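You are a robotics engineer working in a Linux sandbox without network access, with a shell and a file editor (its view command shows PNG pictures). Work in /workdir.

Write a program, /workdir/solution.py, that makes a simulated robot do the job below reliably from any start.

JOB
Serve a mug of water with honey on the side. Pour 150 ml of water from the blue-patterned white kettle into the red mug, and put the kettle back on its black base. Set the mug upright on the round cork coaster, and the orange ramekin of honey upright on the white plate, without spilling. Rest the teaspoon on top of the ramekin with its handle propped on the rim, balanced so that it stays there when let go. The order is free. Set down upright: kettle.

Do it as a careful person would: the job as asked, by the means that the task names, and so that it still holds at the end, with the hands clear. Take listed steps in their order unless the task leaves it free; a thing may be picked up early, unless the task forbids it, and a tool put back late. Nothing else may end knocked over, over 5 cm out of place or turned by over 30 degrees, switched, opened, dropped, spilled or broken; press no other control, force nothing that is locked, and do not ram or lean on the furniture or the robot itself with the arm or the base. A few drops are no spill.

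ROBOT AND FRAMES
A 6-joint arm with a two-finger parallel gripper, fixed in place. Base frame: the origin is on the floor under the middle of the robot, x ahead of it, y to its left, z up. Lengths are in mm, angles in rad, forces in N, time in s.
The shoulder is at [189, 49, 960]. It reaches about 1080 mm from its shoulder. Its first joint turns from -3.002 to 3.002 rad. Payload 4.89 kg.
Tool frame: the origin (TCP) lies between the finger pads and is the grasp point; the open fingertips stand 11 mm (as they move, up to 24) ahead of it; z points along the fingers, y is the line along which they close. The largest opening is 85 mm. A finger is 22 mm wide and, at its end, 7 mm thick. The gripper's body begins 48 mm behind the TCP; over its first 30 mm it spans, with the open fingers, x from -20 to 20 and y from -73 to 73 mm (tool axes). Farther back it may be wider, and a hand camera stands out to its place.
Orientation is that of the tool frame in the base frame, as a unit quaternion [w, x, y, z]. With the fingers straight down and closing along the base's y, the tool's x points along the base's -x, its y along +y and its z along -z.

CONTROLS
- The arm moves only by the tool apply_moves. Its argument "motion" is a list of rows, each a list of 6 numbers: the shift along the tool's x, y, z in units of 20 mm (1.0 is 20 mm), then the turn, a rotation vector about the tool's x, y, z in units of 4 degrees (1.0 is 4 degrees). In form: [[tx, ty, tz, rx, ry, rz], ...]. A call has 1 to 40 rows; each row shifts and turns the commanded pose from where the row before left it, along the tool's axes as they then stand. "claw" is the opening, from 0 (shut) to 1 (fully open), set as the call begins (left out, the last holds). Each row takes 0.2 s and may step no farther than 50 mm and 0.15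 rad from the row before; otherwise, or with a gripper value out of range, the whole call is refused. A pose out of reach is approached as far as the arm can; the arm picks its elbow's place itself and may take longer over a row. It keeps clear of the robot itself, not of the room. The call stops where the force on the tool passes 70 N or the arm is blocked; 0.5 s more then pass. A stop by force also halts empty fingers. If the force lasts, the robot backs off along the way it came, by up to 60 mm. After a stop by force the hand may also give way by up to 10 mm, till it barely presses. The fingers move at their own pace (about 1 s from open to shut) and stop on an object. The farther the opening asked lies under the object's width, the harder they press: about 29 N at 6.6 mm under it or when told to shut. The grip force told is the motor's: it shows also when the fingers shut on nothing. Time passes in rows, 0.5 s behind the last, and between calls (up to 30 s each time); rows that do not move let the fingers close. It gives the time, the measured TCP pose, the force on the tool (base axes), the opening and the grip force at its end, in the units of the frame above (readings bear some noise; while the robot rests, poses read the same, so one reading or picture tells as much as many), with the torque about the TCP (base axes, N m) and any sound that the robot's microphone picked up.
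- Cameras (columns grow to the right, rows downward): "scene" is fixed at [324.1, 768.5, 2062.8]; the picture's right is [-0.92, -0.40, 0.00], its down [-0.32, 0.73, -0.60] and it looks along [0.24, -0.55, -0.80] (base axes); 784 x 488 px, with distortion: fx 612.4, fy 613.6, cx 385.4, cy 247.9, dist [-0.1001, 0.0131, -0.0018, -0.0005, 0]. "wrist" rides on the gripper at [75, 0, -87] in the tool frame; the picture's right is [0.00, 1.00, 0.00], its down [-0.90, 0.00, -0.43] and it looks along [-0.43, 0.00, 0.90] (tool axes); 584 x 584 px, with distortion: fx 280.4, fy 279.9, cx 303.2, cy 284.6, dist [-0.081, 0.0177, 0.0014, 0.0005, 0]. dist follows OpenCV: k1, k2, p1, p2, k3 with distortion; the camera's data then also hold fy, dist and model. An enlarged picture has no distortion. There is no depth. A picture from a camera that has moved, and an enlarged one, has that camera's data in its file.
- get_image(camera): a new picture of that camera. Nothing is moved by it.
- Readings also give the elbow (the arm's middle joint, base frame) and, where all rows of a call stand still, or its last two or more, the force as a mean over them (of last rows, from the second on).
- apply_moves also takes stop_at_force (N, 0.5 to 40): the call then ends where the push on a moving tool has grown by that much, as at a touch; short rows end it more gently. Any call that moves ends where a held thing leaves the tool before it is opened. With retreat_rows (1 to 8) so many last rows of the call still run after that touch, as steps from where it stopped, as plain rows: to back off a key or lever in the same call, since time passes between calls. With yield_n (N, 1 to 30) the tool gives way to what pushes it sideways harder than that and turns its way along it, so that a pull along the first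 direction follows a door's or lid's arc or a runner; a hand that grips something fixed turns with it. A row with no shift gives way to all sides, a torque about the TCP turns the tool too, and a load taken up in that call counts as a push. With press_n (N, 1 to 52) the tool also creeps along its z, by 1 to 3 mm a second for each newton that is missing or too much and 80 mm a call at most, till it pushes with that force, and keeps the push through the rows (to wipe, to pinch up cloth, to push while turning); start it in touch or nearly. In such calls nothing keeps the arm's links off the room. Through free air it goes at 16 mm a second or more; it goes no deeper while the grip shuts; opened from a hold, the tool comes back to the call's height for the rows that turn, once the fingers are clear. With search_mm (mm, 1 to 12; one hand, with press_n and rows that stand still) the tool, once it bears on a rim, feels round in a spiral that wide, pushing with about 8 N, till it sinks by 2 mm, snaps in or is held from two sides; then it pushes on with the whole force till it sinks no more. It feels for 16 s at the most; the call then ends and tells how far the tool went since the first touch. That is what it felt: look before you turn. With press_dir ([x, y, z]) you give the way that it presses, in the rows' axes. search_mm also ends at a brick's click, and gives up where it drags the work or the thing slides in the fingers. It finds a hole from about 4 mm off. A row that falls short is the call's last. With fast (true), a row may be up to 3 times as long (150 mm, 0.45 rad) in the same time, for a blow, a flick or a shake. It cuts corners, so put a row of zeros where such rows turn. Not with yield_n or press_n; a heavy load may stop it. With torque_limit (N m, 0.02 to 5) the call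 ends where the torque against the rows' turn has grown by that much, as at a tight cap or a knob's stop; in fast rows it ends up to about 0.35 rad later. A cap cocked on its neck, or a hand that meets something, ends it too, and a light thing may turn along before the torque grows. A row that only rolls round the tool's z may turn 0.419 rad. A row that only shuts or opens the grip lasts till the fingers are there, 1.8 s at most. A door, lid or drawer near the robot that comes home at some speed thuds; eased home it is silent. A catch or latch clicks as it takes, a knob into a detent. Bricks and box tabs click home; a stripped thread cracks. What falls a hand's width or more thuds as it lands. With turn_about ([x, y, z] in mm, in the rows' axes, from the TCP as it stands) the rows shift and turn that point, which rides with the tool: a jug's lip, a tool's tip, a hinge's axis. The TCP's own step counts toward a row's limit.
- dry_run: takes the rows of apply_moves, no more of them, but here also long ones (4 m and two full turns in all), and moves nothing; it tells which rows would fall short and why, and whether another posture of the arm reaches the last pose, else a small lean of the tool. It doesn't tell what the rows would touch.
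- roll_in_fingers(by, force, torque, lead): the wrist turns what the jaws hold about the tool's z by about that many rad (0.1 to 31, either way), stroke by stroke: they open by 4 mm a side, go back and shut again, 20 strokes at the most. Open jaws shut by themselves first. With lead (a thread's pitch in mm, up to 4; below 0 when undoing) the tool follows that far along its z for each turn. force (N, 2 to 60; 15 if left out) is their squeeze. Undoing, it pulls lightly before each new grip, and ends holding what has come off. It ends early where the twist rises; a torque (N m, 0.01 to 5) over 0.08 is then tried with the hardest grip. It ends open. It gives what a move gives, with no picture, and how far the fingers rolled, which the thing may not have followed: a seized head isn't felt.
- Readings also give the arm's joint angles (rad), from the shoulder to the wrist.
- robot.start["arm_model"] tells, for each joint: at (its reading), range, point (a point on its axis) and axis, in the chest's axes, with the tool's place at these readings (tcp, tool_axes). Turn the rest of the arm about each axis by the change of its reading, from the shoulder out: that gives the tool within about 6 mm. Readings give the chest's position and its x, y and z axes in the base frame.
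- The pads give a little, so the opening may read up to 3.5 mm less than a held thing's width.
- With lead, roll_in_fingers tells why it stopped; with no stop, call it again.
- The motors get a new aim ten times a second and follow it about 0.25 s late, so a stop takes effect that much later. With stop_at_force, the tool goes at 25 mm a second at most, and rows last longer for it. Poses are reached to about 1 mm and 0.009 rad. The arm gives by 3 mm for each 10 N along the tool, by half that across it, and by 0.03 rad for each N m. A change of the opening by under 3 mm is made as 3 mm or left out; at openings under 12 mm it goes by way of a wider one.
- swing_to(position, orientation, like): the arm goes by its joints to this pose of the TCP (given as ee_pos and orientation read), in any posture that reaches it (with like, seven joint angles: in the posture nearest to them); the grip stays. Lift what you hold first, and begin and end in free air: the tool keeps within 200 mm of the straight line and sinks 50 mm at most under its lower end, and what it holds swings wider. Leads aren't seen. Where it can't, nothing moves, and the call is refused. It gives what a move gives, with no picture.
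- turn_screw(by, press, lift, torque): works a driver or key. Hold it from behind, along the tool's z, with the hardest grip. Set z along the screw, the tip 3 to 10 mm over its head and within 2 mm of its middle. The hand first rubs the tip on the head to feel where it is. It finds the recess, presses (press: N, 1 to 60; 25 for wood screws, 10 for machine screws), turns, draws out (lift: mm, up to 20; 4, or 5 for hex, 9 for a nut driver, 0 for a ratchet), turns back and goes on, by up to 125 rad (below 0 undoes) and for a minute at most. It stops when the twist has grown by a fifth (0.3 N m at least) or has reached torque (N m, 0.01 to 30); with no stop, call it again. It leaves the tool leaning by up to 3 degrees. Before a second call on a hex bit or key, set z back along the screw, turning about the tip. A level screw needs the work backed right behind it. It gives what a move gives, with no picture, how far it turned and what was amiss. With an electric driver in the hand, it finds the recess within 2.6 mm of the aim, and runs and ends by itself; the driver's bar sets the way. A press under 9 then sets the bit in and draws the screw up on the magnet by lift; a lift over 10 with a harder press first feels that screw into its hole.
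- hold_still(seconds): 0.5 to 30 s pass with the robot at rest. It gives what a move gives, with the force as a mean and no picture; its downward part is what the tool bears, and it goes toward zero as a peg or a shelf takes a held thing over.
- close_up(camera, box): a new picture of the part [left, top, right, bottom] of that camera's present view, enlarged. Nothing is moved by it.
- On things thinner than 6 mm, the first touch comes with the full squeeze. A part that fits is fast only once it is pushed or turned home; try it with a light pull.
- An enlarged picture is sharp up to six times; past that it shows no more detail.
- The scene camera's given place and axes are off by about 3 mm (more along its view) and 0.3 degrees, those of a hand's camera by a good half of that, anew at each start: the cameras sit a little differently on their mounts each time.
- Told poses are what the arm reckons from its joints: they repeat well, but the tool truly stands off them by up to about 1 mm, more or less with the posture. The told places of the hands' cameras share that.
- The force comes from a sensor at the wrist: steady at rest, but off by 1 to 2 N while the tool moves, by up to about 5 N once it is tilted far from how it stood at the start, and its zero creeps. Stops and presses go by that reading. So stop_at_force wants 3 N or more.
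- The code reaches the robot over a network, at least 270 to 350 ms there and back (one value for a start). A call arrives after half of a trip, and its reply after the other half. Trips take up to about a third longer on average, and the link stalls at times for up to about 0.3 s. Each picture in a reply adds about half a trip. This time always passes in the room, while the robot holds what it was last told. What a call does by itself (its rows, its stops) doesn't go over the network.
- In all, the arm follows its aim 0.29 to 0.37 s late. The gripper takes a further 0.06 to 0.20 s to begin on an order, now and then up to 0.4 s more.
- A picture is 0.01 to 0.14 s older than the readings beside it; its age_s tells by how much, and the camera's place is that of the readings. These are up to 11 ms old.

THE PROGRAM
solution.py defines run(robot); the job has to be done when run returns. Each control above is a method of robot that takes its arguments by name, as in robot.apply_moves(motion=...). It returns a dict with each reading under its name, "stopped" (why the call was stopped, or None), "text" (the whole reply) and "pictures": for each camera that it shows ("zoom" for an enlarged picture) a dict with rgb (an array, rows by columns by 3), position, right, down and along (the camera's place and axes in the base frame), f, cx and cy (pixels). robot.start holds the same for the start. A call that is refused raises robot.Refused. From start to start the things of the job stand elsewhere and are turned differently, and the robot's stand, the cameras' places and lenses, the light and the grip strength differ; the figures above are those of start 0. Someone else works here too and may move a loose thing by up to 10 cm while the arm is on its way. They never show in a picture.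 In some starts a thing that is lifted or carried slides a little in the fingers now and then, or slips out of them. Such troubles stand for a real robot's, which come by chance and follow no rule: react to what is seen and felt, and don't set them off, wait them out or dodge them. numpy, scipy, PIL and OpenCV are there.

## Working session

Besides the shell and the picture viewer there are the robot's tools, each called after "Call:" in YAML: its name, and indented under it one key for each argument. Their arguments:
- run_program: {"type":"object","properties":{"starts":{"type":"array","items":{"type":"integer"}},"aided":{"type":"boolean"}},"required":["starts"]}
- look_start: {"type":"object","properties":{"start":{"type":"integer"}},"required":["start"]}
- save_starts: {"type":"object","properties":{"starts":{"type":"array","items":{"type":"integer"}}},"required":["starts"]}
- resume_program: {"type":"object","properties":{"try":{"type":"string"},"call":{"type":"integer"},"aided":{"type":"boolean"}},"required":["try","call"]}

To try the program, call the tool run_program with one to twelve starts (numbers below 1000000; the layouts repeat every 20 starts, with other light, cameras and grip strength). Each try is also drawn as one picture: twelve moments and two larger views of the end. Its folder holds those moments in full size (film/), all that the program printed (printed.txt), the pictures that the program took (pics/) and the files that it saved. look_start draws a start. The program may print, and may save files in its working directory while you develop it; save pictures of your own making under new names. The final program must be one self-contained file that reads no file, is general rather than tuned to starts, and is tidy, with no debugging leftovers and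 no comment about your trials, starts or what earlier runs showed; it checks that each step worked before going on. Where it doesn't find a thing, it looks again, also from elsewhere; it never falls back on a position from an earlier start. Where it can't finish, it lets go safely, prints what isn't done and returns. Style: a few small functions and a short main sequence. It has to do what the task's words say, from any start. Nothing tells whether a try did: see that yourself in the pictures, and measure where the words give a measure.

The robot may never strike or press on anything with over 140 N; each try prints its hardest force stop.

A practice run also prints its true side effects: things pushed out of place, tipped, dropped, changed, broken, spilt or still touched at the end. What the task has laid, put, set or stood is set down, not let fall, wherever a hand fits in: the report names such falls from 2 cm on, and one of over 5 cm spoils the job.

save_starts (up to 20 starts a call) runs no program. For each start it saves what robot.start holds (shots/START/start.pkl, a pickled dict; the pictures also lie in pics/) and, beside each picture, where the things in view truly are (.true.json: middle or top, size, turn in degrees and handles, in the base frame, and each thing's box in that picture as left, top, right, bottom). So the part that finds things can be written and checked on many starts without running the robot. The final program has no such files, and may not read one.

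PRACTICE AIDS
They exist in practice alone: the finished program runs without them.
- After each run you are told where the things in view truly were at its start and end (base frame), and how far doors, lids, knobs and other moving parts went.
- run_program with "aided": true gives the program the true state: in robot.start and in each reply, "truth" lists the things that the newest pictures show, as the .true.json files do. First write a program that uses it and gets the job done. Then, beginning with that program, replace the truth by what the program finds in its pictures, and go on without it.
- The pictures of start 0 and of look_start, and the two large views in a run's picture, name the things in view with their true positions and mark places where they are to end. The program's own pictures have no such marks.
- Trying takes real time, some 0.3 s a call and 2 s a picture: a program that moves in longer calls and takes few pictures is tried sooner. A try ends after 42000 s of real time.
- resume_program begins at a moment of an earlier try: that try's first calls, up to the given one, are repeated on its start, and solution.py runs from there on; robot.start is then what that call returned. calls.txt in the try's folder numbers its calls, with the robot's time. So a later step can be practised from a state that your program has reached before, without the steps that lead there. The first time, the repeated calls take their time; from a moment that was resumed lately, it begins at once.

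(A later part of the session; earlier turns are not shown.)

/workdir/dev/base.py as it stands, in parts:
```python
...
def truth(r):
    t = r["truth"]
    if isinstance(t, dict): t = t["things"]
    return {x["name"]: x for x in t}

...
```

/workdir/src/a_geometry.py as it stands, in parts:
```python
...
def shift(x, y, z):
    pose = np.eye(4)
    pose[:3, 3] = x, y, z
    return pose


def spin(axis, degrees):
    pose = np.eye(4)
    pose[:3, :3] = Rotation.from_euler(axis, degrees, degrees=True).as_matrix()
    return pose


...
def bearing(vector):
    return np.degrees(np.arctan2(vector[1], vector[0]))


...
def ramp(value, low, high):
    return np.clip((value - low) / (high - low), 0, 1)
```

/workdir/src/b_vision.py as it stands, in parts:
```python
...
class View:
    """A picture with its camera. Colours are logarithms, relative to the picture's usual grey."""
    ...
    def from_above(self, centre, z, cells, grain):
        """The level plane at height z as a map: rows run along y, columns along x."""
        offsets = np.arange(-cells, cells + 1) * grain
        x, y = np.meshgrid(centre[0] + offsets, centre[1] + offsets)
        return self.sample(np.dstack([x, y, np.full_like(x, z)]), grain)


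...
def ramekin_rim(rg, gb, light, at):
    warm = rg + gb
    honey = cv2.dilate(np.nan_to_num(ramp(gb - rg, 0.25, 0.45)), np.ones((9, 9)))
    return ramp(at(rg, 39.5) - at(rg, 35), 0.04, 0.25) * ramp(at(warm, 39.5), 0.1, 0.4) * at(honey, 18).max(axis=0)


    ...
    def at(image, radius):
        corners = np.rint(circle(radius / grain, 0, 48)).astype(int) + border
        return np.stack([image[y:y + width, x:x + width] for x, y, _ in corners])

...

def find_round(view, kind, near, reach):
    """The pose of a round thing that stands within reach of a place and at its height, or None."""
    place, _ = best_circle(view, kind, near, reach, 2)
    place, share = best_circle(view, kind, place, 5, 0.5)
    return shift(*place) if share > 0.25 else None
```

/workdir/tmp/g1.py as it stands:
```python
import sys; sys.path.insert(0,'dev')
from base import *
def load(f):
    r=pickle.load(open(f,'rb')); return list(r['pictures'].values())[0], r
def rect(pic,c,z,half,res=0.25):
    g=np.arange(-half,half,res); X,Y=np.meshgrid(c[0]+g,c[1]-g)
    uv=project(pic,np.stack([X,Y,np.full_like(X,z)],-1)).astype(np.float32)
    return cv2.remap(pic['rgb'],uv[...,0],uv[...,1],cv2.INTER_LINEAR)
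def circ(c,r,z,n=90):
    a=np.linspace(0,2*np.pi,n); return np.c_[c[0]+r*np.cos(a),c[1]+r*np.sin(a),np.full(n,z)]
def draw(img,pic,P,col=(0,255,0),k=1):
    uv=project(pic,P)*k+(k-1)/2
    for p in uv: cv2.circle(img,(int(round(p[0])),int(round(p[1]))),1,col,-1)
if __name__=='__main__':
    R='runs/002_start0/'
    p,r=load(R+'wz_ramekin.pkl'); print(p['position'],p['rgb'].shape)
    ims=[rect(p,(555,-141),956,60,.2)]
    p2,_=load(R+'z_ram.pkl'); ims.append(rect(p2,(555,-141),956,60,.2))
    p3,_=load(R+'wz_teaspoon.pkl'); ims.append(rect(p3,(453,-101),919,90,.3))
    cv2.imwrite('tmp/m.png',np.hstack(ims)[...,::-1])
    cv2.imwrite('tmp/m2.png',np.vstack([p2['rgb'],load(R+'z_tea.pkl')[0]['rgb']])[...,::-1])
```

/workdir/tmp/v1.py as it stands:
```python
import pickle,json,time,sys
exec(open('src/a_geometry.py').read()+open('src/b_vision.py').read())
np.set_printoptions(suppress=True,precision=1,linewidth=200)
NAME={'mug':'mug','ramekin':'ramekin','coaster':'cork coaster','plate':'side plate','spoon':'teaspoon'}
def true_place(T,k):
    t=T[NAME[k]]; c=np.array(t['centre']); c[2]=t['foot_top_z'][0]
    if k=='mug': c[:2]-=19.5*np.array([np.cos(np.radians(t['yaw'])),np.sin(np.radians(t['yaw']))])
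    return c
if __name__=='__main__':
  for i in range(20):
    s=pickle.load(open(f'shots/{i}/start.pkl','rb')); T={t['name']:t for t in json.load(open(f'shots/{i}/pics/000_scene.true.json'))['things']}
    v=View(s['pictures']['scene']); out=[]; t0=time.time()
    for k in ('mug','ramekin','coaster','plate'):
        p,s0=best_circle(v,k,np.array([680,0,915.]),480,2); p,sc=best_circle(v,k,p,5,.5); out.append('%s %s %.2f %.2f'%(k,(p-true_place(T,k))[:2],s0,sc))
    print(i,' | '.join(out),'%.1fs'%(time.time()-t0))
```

View /workdir/tmp/m.png

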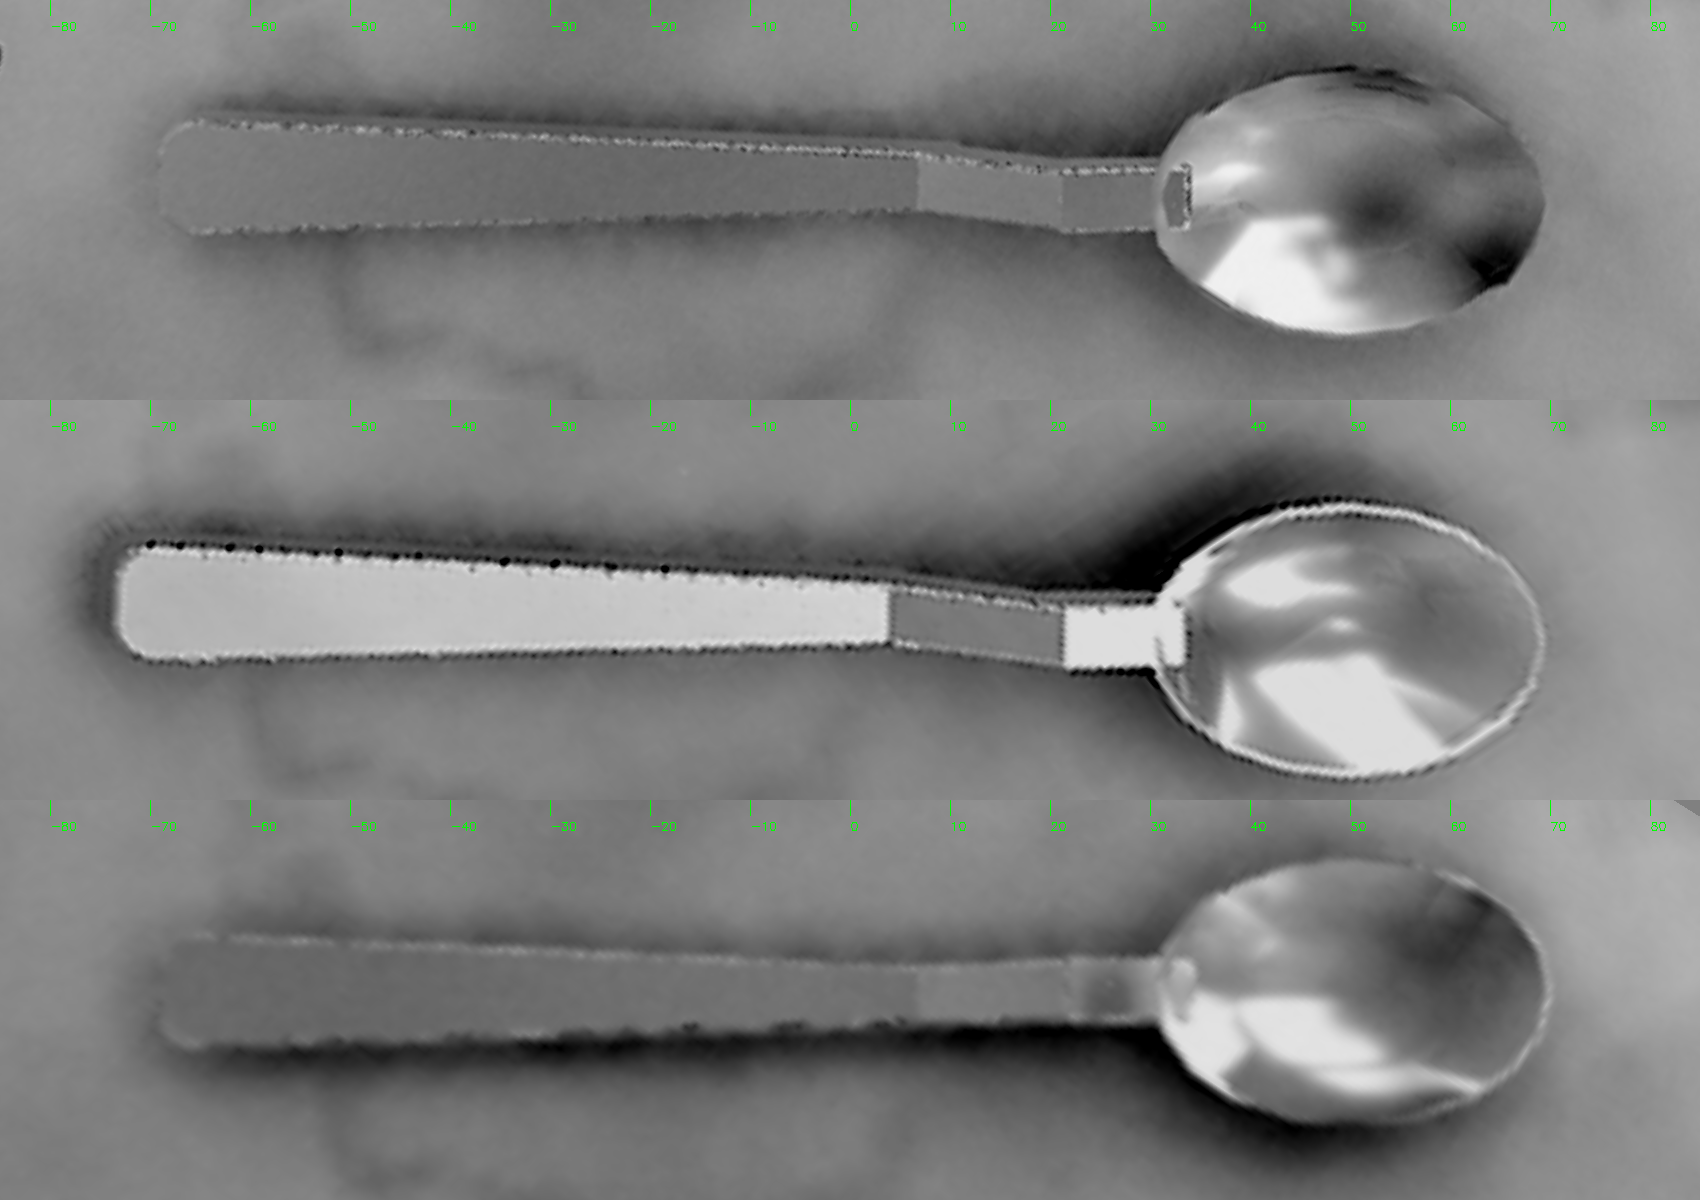

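```bash
cd /workdir; python3 - <<'EOF'
s=open('src/b_vision.py').read()
s=s[:s.index('def find_round')]
s=s.replace("ramp(at(rg, 39.5) - at(rg, 35), 0.04, 0.25)","ramp(at(rg, 39.5) - at(rg, 34.5), 0.03, 0.2)")
open('src/b_vision.py','w').write(s)
EOF
cat > src/c_spoon.py <<'EOF'
def edge_map(view, near, z, cells, grain):
    """Sharp edges in a level plane, as complex numbers of twice their direction."""
    fine = int(round(grain / 0.5))
    light = view.from_above(near, z, cells * fine, 0.5)[2]
    slope = cv2.Sobel(light, cv2.CV_32F, 1, 0) / 4 + 1j * cv2.Sobel(light, cv2.CV_32F, 0, 1) / 4
    slope = np.nan_to_num(slope)
    edges = slope ** 2 / (np.abs(slope) ** 2 + 0.04 ** 2)
    edges = cv2.GaussianBlur(np.dstack([edges.real, edges.imag]), (0, 0), 0.4 + 0.5 * fine)[::fine, ::fine]
    return edges[..., 0] + 1j * edges[..., 1]


def spoon_outline():
    """The two sides of the handle and the two halves of the bowl, as points and the way they face."""
    x = np.linspace(-64, 4, 10)
    side = x + 1j * np.interp(x, [-66, 6], [5.7, 2.9])
    angles = np.linspace(0.1, 2.75, 10)
    half = 50 + 19.3 * np.cos(angles) + 13.3j * np.sin(angles)
    facing = np.exp(2j * np.arctan2(19.3 * np.sin(angles), 13.3 * np.cos(angles)))
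    return [(side, -1), (side.conj(), -1)], [(half, facing), (half.conj(), facing.conj())]


def best_spoon(view, near, reach, grain, yaws):
    """The pose in which the spoon's outline meets the most edges, and how well it does."""
    cells, border = int(reach / grain), int(75 / grain)
    width = 2 * cells + 1
    maps = [edge_map(view, near, near[2] + z, cells + border, grain) for z in (2.3, 7.5)]

    def match(edges, points, facing, turn):
        corners = np.round(points * turn / grain) + border * (1 + 1j)
        weights = np.conj(facing * turn ** 2 * np.ones(len(points))).astype(np.complex64)
        total = sum(edges[int(c.imag):, int(c.real):][:width, :width] * w for c, w in zip(corners, weights))
        return np.maximum(total.real / len(points), 0)

    best = (-1, 0, 0, 0)
    for yaw in yaws:
        turn = np.exp(1j * np.radians(yaw))
        handle, bowl = ([match(edges, *line, turn) for line in lines] for edges, lines in zip(maps, spoon_outline()))
        score = np.cbrt((handle[0] + handle[1]) / 2 * bowl[0] * bowl[1])
        best = max(best, (score.max(), *np.unravel_index(score.argmax(), score.shape), yaw))
    score, row, column, yaw = best
    return shift(*(near + grain * np.array([column - cells, row - cells, 0]))) @ spin("z", yaw), score


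EOF
cat > tmp/v3.py <<'EOF'
exec(open('tmp/v1.py').read().split("if __name__")[0]); exec(open('src/c_spoon.py').read())
def load(f):
    r=pickle.load(open(f,'rb')); return list(r['pictures'].values())[0]
def test(v,near,reach,truth):
    t0=time.time(); T,s0=best_spoon(v,near,reach,1.5,np.arange(0,360,3)); T,s1=best_spoon(v,T[:3,3],4,.5,bearing(T[:,0])+np.arange(-4,4.1,.5))
    return '%s %.1f  %.2f %.2f  %.1fs'%((T[:2,3]-truth[:2]),(bearing(T[:,0])-truth[2]+180)%360-180,s0,s1,time.time()-t0)
if __name__=='__main__':
  for f in ('wz_teaspoon','w_teaspoon','z_tea','z_ram','w_ramekin'):
    print(f,test(View(load(f'runs/002_start0/{f}.pkl')),np.array([470,-90,915.]),130,np.array([453,-101,237])))
  for f in ('w_mug','wz_mug','w_over','z_mug','z_cer'):
    print(f,test(View(load(f'runs/002_start0/{f}.pkl')),np.array([500,230,915.]),130,np.array([431,177,45])))
  for i in range(20):
    s=pickle.load(open(f'shots/{i}/start.pkl','rb')); T={t['name']:t for t in json.load(open(f'shots/{i}/pics/000_scene.true.json'))['things']}
    t=T['teaspoon']; print(i,test(View(s['pictures']['scene']),np.array([550,-100,915.]),300,np.array([*t['centre'][:2],t['yaw']+90])))
EOF
python3 tmp/v3.py
```

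```text
wz_teaspoon [-1.  1.] 0.0  0.50 0.69  0.3s
w_teaspoon [-0.5  1. ] 0.0  0.51 0.66  0.3s
z_tea [3.5 0.5] 0.5  0.58 0.78  0.3s
z_ram [3.5 0.5] 0.5  0.57 0.78  0.3s
w_ramekin [-0.5  1. ] 0.5  0.53 0.71  0.3s
w_mug [164.5 182. ] 13.0  0.34 0.45  0.3s
wz_mug [171.  179.5] 14.5  0.26 0.35  0.3s
w_over [160.5 114.5] -51.0  0.18 0.21  0.3s
z_mug [195.5 148. ] 58.5  0.23 0.29  0.3s
z_cer [-64. -80.] -44.0  0.00 0.00  0.3s
0 [-171. -268.] -3.0  0.44 0.51  1.2s
1 [164.  276.5] -74.0  0.45 0.51  1.1s
2 [-423.5 -185. ] 7.0  0.49 0.52  1.0s
3 [-94.  27.] -116.0  0.36 0.44  1.2s
4 [-243.5    9. ] -5.5  0.45 0.54  1.0s
5 [-137.5 -129.5] -63.0  0.56 0.63  1.2s
6 [-50. 164.] -73.0  0.39 0.42  1.0s
7 [ 5. -6.] 0.0  0.49 0.67  1.2s
8 [-185.5 -148.5] -57.0  0.32 0.37  1.0s
9 [-285.  -243.5] 99.0  0.35 0.36  1.2s
10 [-347.5 -191. ] -25.0  0.44 0.48  1.0s
11 [-205. -233.] -119.0  0.38 0.40  1.2s
12 [-193.   121.5] -39.5  0.32 0.37  1.0s
13 [-0.5  5.5] 0.5  0.39 0.44  1.2s
14 [-228.5 -270.5] -175.5  0.46 0.52  1.0s
15 [-300.5  208.5] -161.5  0.39 0.44  1.2s
16 [-261.  118.] 116.5  0.39 0.43  1.1s
17 [-212.  -259.5] 84.0  0.55 0.62  1.0s
18 [-193.   278.5] -48.5  0.38 0.41  1.2s
19 [-155.5 -274. ] -97.0  0.41 0.47  1.0s
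```

```bash
cd /workdir && ls . src dev tmp runs && cat src/a_geometry.py src/b_vision.py src/c_spoon.py
```

```text
.:
dev
pics
runs
shots
solution.py
src
start0
tmp

dev:
base.py
e1.py
e2.py
e3.py
e4.py
e5.py
e6.py
e7.py
e8.py
kin.py
mont.py
t1.py
t2.py
t3.py

runs:
002_start0
003_start0
004_start0
005_start0
006_start0
007_start0
008_start0
008_start6
008_start8
008_start9
009_start0

src:
a_geometry.py
b_vision.py
c_spoon.py

tmp:
a.png
b.png
chk.py
g1.py
g2.py
g3.py
g4.py
g5.py
g6.py
g7.py
g8.py
m.png
m0.png
m1.png
m2.png
m3.png
o.png
v1.py
v2.py
v3.py
"""Serve a mug of water with honey on the side.

Lengths are in mm and angles in degrees. A pose is a 4 x 4 matrix in the robot's base frame.
A thing's own frame has its origin under its middle; x points to the spout, or to the spoon's bowl.
"""
from itertools import product

import cv2
import numpy as np
from numpy.linalg import inv, norm
from scipy.optimize import least_squares, minimize
from scipy.spatial.transform import Rotation

COUNTER = 915
WANTED_ML = 150

# Radius (with handle or spout) and height of each thing, and the height at which it bears another.
SIZE = {"mug": (80, 93), "ramekin": (42, 41), "coaster": (48, 6), "plate": (85, 24),
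        "spoon": (70, 8), "base": (89, 22), "kettle": (135, 210)}
SEAT = {"coaster": 6, "plate": 5, "base": 16}


class Trouble(Exception):
    """A step did not work."""


# ---------------------------------------------------------------- geometry

def shift(x, y, z):
    pose = np.eye(4)
    pose[:3, 3] = x, y, z
    return pose


def spin(axis, degrees):
    pose = np.eye(4)
    pose[:3, :3] = Rotation.from_euler(axis, degrees, degrees=True).as_matrix()
    return pose


def put(pose, points):
    """Points given in the frame of a pose, in the frame outside it."""
    return np.asarray(points, float) @ pose[:3, :3].T + pose[:3, 3]


def bearing(vector):
    return np.degrees(np.arctan2(vector[1], vector[0]))


def tilt_of(pose):
    return np.degrees(np.arccos(min(1.0, pose[2, 2])))


def circle(radius, z, count):
    angles = np.arange(count) * 2 * np.pi / count
    return np.c_[radius * np.cos(angles), radius * np.sin(angles), np.full(count, z)]


def in_steps(poses, length, degrees):
    """The way through the poses, without the first, in steps of at most this length and turn."""
    for start, end in zip(poses, poses[1:]):
        way = end[:3, 3] - start[:3, 3]
        turn = Rotation.from_matrix(end[:3, :3] @ start[:3, :3].T).as_rotvec()
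        count = int(max(norm(way) / length, np.degrees(norm(turn)) / degrees)) + 1
        for part in np.arange(1, count + 1) / count:
            pose = shift(*(start[:3, 3] + part * way))
            pose[:3, :3] = Rotation.from_rotvec(part * turn).as_matrix() @ start[:3, :3]
            yield pose


def ramp(value, low, high):
    return np.clip((value - low) / (high - low), 0, 1)


# ---------------------------------------------------------------- pictures

class View:
    """A picture with its camera. Colours are logarithms, relative to the picture's usual grey."""

    def __init__(self, picture, grey=None):
        self.eye = np.array(picture["position"], float)
        self.axes = np.array([picture["right"], picture["down"], picture["along"]], float)
        self.focal = np.array([picture["f"], picture.get("fy", picture["f"])])
        self.middle = np.array([picture["cx"], picture["cy"]])
        self.lens = np.array(picture.get("dist", np.zeros(5)), float)
        rgb = np.log(picture["rgb"].astype(np.float32) + 4)
        colour = np.dstack([rgb[..., 0] - rgb[..., 1], rgb[..., 1] - rgb[..., 2], rgb[..., 1]])
        lit = colour[..., 2] > np.percentile(colour[..., 2], 80) - 0.8
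        self.grey = np.median(colour[lit], axis=0) if grey is None else grey
        self.colour = colour - self.grey

    def pixels(self, points):
        x, y, depth = np.moveaxis((points - self.eye) @ self.axes.T, -1, 0)
        x, y = (np.clip(v / np.maximum(depth, 1), -1.6, 1.6) for v in (x, y))
        k1, k2, p1, p2, k3 = self.lens
        r2 = x * x + y * y
        gain = 1 + r2 * (k1 + r2 * (k2 + r2 * k3))
        bent = np.stack([x * gain + 2 * p1 * x * y + p2 * (r2 + 2 * x * x),
                         y * gain + 2 * p2 * x * y + p1 * (r2 + 2 * y * y)], axis=-1)
        return bent * self.focal + self.middle

    def rays(self, pixels):
        flat = ((pixels - self.middle) / self.focal).reshape(-1, 1, 2)
        flat = cv2.undistortPoints(flat, np.eye(3), self.lens).reshape(-1, 2)
        rays = np.c_[flat, np.ones(len(flat))] @ self.axes
        return rays / norm(rays, axis=1, keepdims=True)

    def sample(self, points, grain):
        """Red over green, green over blue and brightness at a grid of points; NaN out of view."""
        distance = norm(points.reshape(-1, 3).mean(axis=0) - self.eye)
        smooth = cv2.GaussianBlur(self.colour, (0, 0), max(0.3, 0.5 * grain * self.focal[0] / distance))
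        seen = cv2.remap(smooth, self.pixels(points).astype(np.float32), None, cv2.INTER_LINEAR,
                         borderValue=(np.nan,) * 3)
        return np.moveaxis(seen, -1, 0)

    def from_above(self, centre, z, cells, grain):
        """The level plane at height z as a map: rows run along y, columns along x."""
        offsets = np.arange(-cells, cells + 1) * grain
        x, y = np.meshgrid(centre[0] + offsets, centre[1] + offsets)
        return self.sample(np.dstack([x, y, np.full_like(x, z)]), grain)


def mug_rim(rg, gb, light, at):
    red = rg - gb
    return ramp(at(red, 38.5) - at(red, 33.5), 0.06, 0.25) * ramp(at(red, 38.5), 0.05, 0.2)


def ramekin_rim(rg, gb, light, at):
    warm = rg + gb
    honey = cv2.dilate(np.nan_to_num(ramp(gb - rg, 0.25, 0.45)), np.ones((9, 9)))
    return ramp(at(rg, 39.5) - at(rg, 34.5), 0.03, 0.2) * ramp(at(warm, 39.5), 0.1, 0.4) * at(honey, 18).max(axis=0)


def coaster_edge(rg, gb, light, at):
    cork = ramp(np.hypot(rg - 0.24, gb - 0.34), 0.2, 0.09)
    return at(cork, 46) * at(cork, 41) * ramp(at(gb, 46) - at(gb, 50), 0.03, 0.25)


def plate_band(rg, gb, light, at):
    line = np.minimum(at(light, 73.5), at(light, 81.5)) - at(light, 77.5)
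    return np.maximum(ramp(line, 0.03, 0.25), 0.5 * ramp(at(light, 82) - at(light, 88), 0.1, 0.3)) \
        * ramp(at(light, 68), -0.1, 0.1) * ramp(at(rg, 68), 0.15, 0.08)


def base_edge(rg, gb, light, at):
    return ramp(at(light, 91) - at(light, 87), 0.1, 0.8) * ramp(at(light, 80), -0.6, -0.9)


# For each round thing: how its outline looks, and how high above its foot that lies.
OUTLINE = {"mug": (mug_rim, 93), "ramekin": (ramekin_rim, 41), "coaster": (coaster_edge, 6),
           "plate": (plate_band, 22), "base": (base_edge, 22)}


def best_circle(view, kind, near, reach, grain):
    """The middle with the most of the thing's outline around it, and the share of the outline seen."""
    looks_right, height = OUTLINE[kind]
    cells, border = int(reach / grain), int(95 / grain)
    width = 2 * cells + 1

    def at(image, radius):
        corners = np.rint(circle(radius / grain, 0, 48)).astype(int) + border
        return np.stack([image[y:y + width, x:x + width] for x, y, _ in corners])

    colours = view.from_above(near, near[2] + height, cells + border, grain)
    score = np.nan_to_num(looks_right(*colours, at)).mean(axis=0)
    row, column = np.unravel_index(score.argmax(), score.shape)
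    rows, columns = np.nonzero(score >= 0.92 * score.max())
    peak = np.hypot(rows - row, columns - column) * grain < 5
    return near + grain * np.array([columns[peak].mean() - cells, rows[peak].mean() - cells, 0]), score.max()


def edge_map(view, near, z, cells, grain):
    """Sharp edges in a level plane, as complex numbers of twice their direction."""
    fine = int(round(grain / 0.5))
    light = view.from_above(near, z, cells * fine, 0.5)[2]
    slope = cv2.Sobel(light, cv2.CV_32F, 1, 0) / 4 + 1j * cv2.Sobel(light, cv2.CV_32F, 0, 1) / 4
    slope = np.nan_to_num(slope)
    edges = slope ** 2 / (np.abs(slope) ** 2 + 0.04 ** 2)
    edges = cv2.GaussianBlur(np.dstack([edges.real, edges.imag]), (0, 0), 0.4 + 0.5 * fine)[::fine, ::fine]
    return edges[..., 0] + 1j * edges[..., 1]


def spoon_outline():
    """The two sides of the handle and the two halves of the bowl, as points and the way they face."""
    x = np.linspace(-64, 4, 10)
    side = x + 1j * np.interp(x, [-66, 6], [5.7, 2.9])
    angles = np.linspace(0.1, 2.75, 10)
    half = 50 + 19.3 * np.cos(angles) + 13.3j * np.sin(angles)
    facing = np.exp(2j * np.arctan2(19.3 * np.sin(angles), 13.3 * np.cos(angles)))
    return [(side, -1), (side.conj(), -1)], [(half, facing), (half.conj(), facing.conj())]


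def best_spoon(view, near, reach, grain, yaws):
    """The pose in which the spoon's outline meets the most edges, and how well it does."""
    cells, border = int(reach / grain), int(75 / grain)
    width = 2 * cells + 1
    maps = [edge_map(view, near, near[2] + z, cells + border, grain) for z in (2.3, 7.5)]

    def match(edges, points, facing, turn):
        corners = np.round(points * turn / grain) + border * (1 + 1j)
        weights = np.conj(facing * turn ** 2 * np.ones(len(points))).astype(np.complex64)
        total = sum(edges[int(c.imag):, int(c.real):][:width, :width] * w for c, w in zip(corners, weights))
        return np.maximum(total.real / len(points), 0)

    best = (-1, 0, 0, 0)
    for yaw in yaws:
        turn = np.exp(1j * np.radians(yaw))
        handle, bowl = ([match(edges, *line, turn) for line in lines] for edges, lines in zip(maps, spoon_outline()))
        score = np.cbrt((handle[0] + handle[1]) / 2 * bowl[0] * bowl[1])
        best = max(best, (score.max(), *np.unravel_index(score.argmax(), score.shape), yaw))
    score, row, column, yaw = best
    return shift(*(near + grain * np.array([column - cells, row - cells, 0]))) @ spin("z", yaw), score
```

```bash
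cd /workdir && cat dev/kin.py dev/base.py && cat tmp/g3.py tmp/g4.py
```

```text
UP = np.array([0, 0, 1.0])
def turn(axis, angle):
    return Rot.from_rotvec(np.asarray(axis, float) * angle).as_matrix()

class Kin:
    def __init__(s, start):
        m = start["arm_model"]; k = [0, 1, 3, 4, 5, 6]; c = np.array(start["chest position"])
        s.at = np.array(m["at"])[k]; s.range = np.array(m["range"])[k]
        s.point = np.array(m["point"])[k] + c; s.axis = np.array([unit(m["axis"][i]) for i in k])
        s.tcp = np.array(m["tcp"]) + c; s.R0 = pose_of(start)[1]
    def fk(s, q):
        R, t = np.eye(3), np.zeros(3); P, A = [], []
        for p, a, Q in zip(s.point, s.axis, Rot.from_rotvec(s.axis * (q - s.at)[:, None]).as_matrix()):
            P.append(R @ p + t); A.append(R @ a)
            R, t = R @ Q, R @ (p - Q @ p) + t
        return R @ s.tcp + t, R @ s.R0, np.array(P), np.array(A)
    def ik(s, p, R, q):
        q = np.array(q, float)
        for _ in range(30):
            p1, R1, P, A = s.fk(q)
            e = np.r_[(p - p1) / 300, Rot.from_matrix(R @ R1.T).as_rotvec()]
            if np.abs(e).max() < 1e-3: return q
            J = np.vstack([np.cross(A, p1 - P).T / 300, A.T])
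            dq = np.linalg.solve(J.T @ J + 1e-4*np.eye(6), J.T @ e)
            q += dq * min(1, 0.4 / np.abs(dq).max())
    def balls(s, q):
        p, R, P, A = s.fk(q); W = p - 242*R[:, 2]; n = A[1]
        segs = [(P[1], P[2] + 131*n, 58), (P[2] + 140*n, P[2], 65), (P[2], P[3], 45), (P[3] - 20*n, P[4], 46),
                (P[4] + 25*A[4], W, 46), (W - 20*R[:, 2], p - 90*R[:, 2], 46)]
        B = [np.c_[np.linspace(a, b, 6), np.full(6, r)] for a, b, r in segs]
        B.append(np.c_[p + np.array([[75, 0, -90], [-45, 0, -105], [0, 50, -55], [0, -50, -55]]) @ R.T, [28, 28, 26, 26]])
        return np.vstack(B)
def q6(r): return np.array(r["joint angles"])[[0, 1, 3, 4, 5, 6]]
E = np.array([heading(D(45)), heading(D(-45)), UP])
ROOM = [((-380, -120, 1355), (999, 999, 3000)), ((225, -3000, 0), (999, 999, 3000)), ((-3000, 205, 0), (999, 999, 3000)),
        ((-3000, 120, 1080), (-430, 999, 3000)), ((-1050, -110, 900), (-880, 999, 1400)),
        ((-415, -3000, 0), (999, 999, 915)), ((-3000, -425, 0), (999, 999, 915))]
def clearance(B, K):
    c = (B[:, :3] - [K[0], K[1], 0]) @ E.T
    return np.array([(np.linalg.norm(c - np.clip(c, lo, hi), axis=1) - B[:, 3]).min() for lo, hi in ROOM])
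def quat(R):
    x, y, z, w = Rot.from_matrix(R).as_quat(); return [float(w), float(x), float(y), float(z)]
def swing(a, kin, q):
    p, R = kin.fk(np.array(q))[:2]
    a.last = a.robot.swing_to(position=[float(v) for v in p], orientation=quat(R), like=[float(v) for v in np.insert(q, 2, 0)])
    a.p, a.R = pose_of(a.last); return a.last
def side(beta, roll):
    """Level tool whose spout direction is beta; roll > 0 tips the spout down."""
    R = frame(heading(beta - np.pi/2), -heading(beta))
    return turn(heading(beta + np.pi/2), roll) @ R
import numpy as np, cv2, pickle, time
from scipy.spatial.transform import Rotation as Rot

def unit(v):
    v = np.asarray(v, float); return v / np.linalg.norm(v)

def pose_of(r):
    w, x, y, z = r["orientation"]
    return np.array(r["ee_pos"], float), Rot.from_quat([x, y, z, w]).as_matrix()

def frame(z, x):
    z = unit(z); x = np.asarray(x, float); x = unit(x - z * (x @ z))
    return np.column_stack([x, np.cross(z, x), z])

def heading(a):
    return np.array([np.cos(a), np.sin(a), 0.0])

def down(a):
    return frame([0, 0, -1], -heading(a))

def project(pic, P):
    P = np.asarray(P, float)
    d = P - pic["position"]
    z = d @ pic["along"]; x = d @ pic["right"] / z; y = d @ pic["down"] / z
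    k1, k2, p1, p2, k3 = pic.get("dist", np.zeros(5))
    r2 = x*x + y*y; g = 1 + k1*r2 + k2*r2*r2 + k3*r2**3
    xd = x*g + 2*p1*x*y + p2*(r2 + 2*x*x); yd = y*g + p1*(r2 + 2*y*y) + 2*p2*x*y
    return np.stack([pic["cx"] + pic["f"]*xd, pic["cy"] + pic.get("fy", pic["f"])*yd], -1)

def rays(pic, uv):
    uv = np.asarray(uv, float).reshape(-1, 1, 2)
    K = np.array([[pic["f"], 0, pic["cx"]], [0, pic.get("fy", pic["f"]), pic["cy"]], [0, 0, 1]])
    n = cv2.undistortPoints(uv, K, np.array(pic.get("dist", np.zeros(5)), float)).reshape(-1, 2)
    return n[:, :1]*pic["right"] + n[:, 1:]*pic["down"] + pic["along"]

def on_plane(pic, uv, z):
    d = rays(pic, uv)
    return pic["position"] + d * ((z - pic["position"][2]) / d[:, 2:])

class Arm:
    def __init__(s, robot):
        s.robot = robot; s.last = robot.start; s.p, s.R = pose_of(s.last); s.n = 0
    def rows(s, poses, step, turn):
        out = []; p, R = s.p, s.R
        for q, Q in poses:
            rv = Rot.from_matrix(R.T @ Q).as_rotvec()
            n = max(1, int(np.ceil(max(np.linalg.norm(q - p) / step, np.linalg.norm(rv) / turn))))
            dR = Rot.from_rotvec(rv / n).as_matrix(); dp = (q - p) / n
            for _ in range(n):
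                out.append([*(R.T @ dp / 20), *(np.degrees(rv / n) / 4)]); R = R @ dR
            p, R = q, Q
        return [[float(v) for v in r] for r in out]
    def path(s, poses, step=40, turn=0.12, rest=0, **kw):
        poses = [(np.array(q, float), Q) for q, Q in poses]
        rows = s.rows(poses, step, turn) + [[0.0]*6]*rest
        for i in range(0, len(rows), 40):
            s.last = s.robot.apply_moves(motion=rows[i:i+40], **kw)
            if s.last["stopped"]: break
        s.p, s.R = pose_of(s.last)
        return s.last
    def go(s, p=None, R=None, **kw):
        return s.path([(s.p if p is None else p, s.R if R is None else R)], **kw)
    def claw(s, mm, n=6):
        s.last = s.robot.apply_moves(motion=[[0.0]*6]*n, claw=float(np.clip(mm/85, 0, 1)))
        return s.last
    def pic(s, cam="wrist", tag=None):
        r = s.robot.get_image(camera=cam); pic = r["pictures"][cam]
        if tag: pickle.dump(r, open(f"{tag}.pkl", "wb"))
        return pic
    def zoom(s, cam, box, tag=None):
        r = s.robot.close_up(camera=cam, box=[int(b) for b in box]); pic = r["pictures"]["zoom"]
        if tag: pickle.dump(r, open(f"{tag}.pkl", "wb"))
        return pic

def truth(r):
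    t = r["truth"]
    if isinstance(t, dict): t = t["things"]
    return {x["name"]: x for x in t}

CAM = np.array([75, 0, -87.0])
def view_pose(target, dist, az, el):
    """Tool pose whose camera looks at target along azimuth az, el below the horizon."""
    look = heading(az) * np.cos(el) - np.array([0, 0, np.sin(el)])
    e2 = el + np.arcsin(0.43)
    return look, e2

def tool(az, pitch):
    """z along azimuth az, pitch below the horizon, camera underneath / behind."""
    z = heading(az)*np.cos(pitch) - np.array([0, 0, np.sin(pitch)])
    x = -heading(az)*np.sin(pitch) - np.array([0, 0, np.cos(pitch)])
    return frame(z, x)

def look_pose(target, dist, az, el, off=0.22):
    d = heading(az)*np.cos(el) - np.array([0, 0, np.sin(el)])
    R = tool(az, el + off)
    return np.array(target, float) - d*dist - R @ CAM, R

def zoom_at(a, pic, cam, P, radius, tag=None):
    uv = project(pic, P); h = radius * pic["f"] / ((np.array(P) - pic["position"]) @ pic["along"])
    H, W = pic["rgb"].shape[:2]
    return a.zoom(cam, [max(0, uv[0]-h), max(0, uv[1]-h), min(W, uv[0]+h), min(H, uv[1]+h)], tag)
D = np.radians
import sys; sys.path.insert(0,'dev'); sys.path.insert(0,'tmp')
from g1 import *
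from scipy.optimize import least_squares
np.set_printoptions(suppress=True,precision=2,linewidth=200)
def blue(pic):
    f=cv2.GaussianBlur(pic['rgb'].astype(np.float32),(0,0),0.8)+6
    g=np.median(f.reshape(-1,3),0); f=f/g*g.mean()
    return (f[...,2]>1.45*f[...,0])&(f[...,2]-f[...,0]>14)
def pts(pic,n=1500):
    v,u=np.nonzero(blue(pic)); k=np.random.default_rng(0).permutation(len(u))[:n]
    d=rays(pic,np.c_[u[k],v[k]]); return d/np.linalg.norm(d,axis=1,keepdims=True)
def hit(o,d,r0,sl):
    # cone r = r0 - sl*z
    ro=r0-sl*o[2]; rd=-sl*d[:,2]
    a=d[:,0]**2+d[:,1]**2-rd**2; b=o[0]*d[:,0]+o[1]*d[:,1]-ro*rd; c=o[0]**2+o[1]**2-ro**2
    disc=b*b-a*c; t=(-b-np.sqrt(np.maximum(disc,0)))/a
    P=o+d*t[:,None]; n=P[:,:2]/np.linalg.norm(P[:,:2],axis=1,keepdims=True)
    return P,-(n*d[:,:2]).sum(1)
def dist(P,m):
    rows,poly=m[2:5],np.array([[0,m[5]],[m[6],m[7]],[m[8],m[9]],[0,m[10]]])
    az=np.degrees(np.arctan2(P[:,1],P[:,0])); best=np.full(len(P),99.)
    for z,off in zip(rows,(18,0,18)):
        q=np.c_[np.abs((az-off+18)%36-18)*1.27,P[:,2]-z]
        best=np.minimum(best,np.linalg.norm(q,axis=1))
        for a,b in zip(poly[:-1],poly[1:]):
            t=np.clip((q-a)@(b-a)/((b-a)@(b-a)),0,1); best=np.minimum(best,np.linalg.norm(q-a-t[:,None]*(b-a),axis=1))
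    return best
if __name__=='__main__':
    pics=[load(f'runs/003_start0/kz{i}.pkl')[0] for i in range(4)]; ds=[pts(p,3000) for p in pics]
    def res(x):
        m=x[3:]; R=Rot.from_rotvec([0,0,D(x[2])]).as_matrix(); out=[]
        for p,d in zip(pics,ds):
            P,c=hit(R.T@(p['position']-[x[0],x[1],931]),d@R,m[0],m[1]); out.append(dist(P,m)*np.clip(c,0.3,1))
        return np.concatenate(out)
    x0=np.r_[1033.5,-35.7,37,79,0.06,40,88.5,137,25,13.6,2,7.6,-11,-15]
    s=least_squares(res,x0,loss='soft_l1',f_scale=3,x_scale=np.r_[1,1,1,1,.01,np.ones(9)]); print(s.x,s.x[4]*100,np.sqrt(np.mean(s.fun**2)),np.mean(s.fun>4))
import sys; sys.path.insert(0,'dev'); sys.path.insert(0,'tmp')
from g3 import *
exec(open('dev/kin.py').read())
M=np.array([81.1,.0749,41.05,89.15,137.25,26.9,13.86,2,8.53,-10.6,-15.2])
GRIP=np.array([-112,0,70.])
def fit(pic,p,R,scale=(8,3)):
    d=pts(pic,600)
    # keep rays near the kettle
    c=p+R@[0,0,90]-pic['position']; d=d[np.linalg.norm(np.cross(d,c),axis=1)<130]
    def pose(x):
        Q=R@Rot.from_rotvec(x[3:]/100).as_matrix(); return p+R@GRIP+x[:3]-Q@GRIP,Q
    def res(x):
        q,Q=pose(x); P,c=hit(Q.T@(pic['position']-q),d@Q,M[0],M[1])
        return np.r_[dist(P,M)*np.clip(c,.3,1)+np.maximum(np.hypot(P[:,0],P[:,1])-(M[0]-M[1]*P[:,2]),0),x*0.3]
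    x=np.zeros(6)
    for f in scale: s=least_squares(res,x,loss='cauchy',f_scale=f); x=s.x
    return (*pose(x),np.mean(s.fun[:-6]<3.5),len(d))
def toolpose(pic):
    st=pickle.load(open('shots/0/start.pkl','rb')); w=st['pictures']['wrist']; p0,R0=pose_of(st)
    C=lambda w: np.array([w['right'],w['down'],w['along']]).T
    R=C(pic)@C(w).T@R0; return pic['position']-R@R0.T@(w['position']-p0),R
if __name__=='__main__':
    g=None
    for i in range(18):
        try: pic,r=load(f'runs/009_start0/h{i}.pkl')
        except FileNotFoundError: break
        p,R=toolpose(pic); k=truth(r)['ceramic kettle']
        if g is None:
            Q=turn(UP,D(37)); q=np.array([1033.5,-35.5,931])
        else: q,Q=p+R@g[0],R@g[1]
        t0=time.time(); q,Q,ok,n=fit(pic,q,Q); g=(R.T@(q-p),R.T@Q)
        c=q+Q@[-6.5,0,89]; h=q+Q@[-125.6,0,115]
        print(i,'ok %.2f'%ok,n,'dc',c-k['centre'],'dh',h-k['handles'][0],'tilt %.1f'%np.degrees(np.arccos(Q[2,2])),k['tilt'],'tcp in kettle',Q.T@(p-q),'%.2fs'%(time.time()-t0))
```

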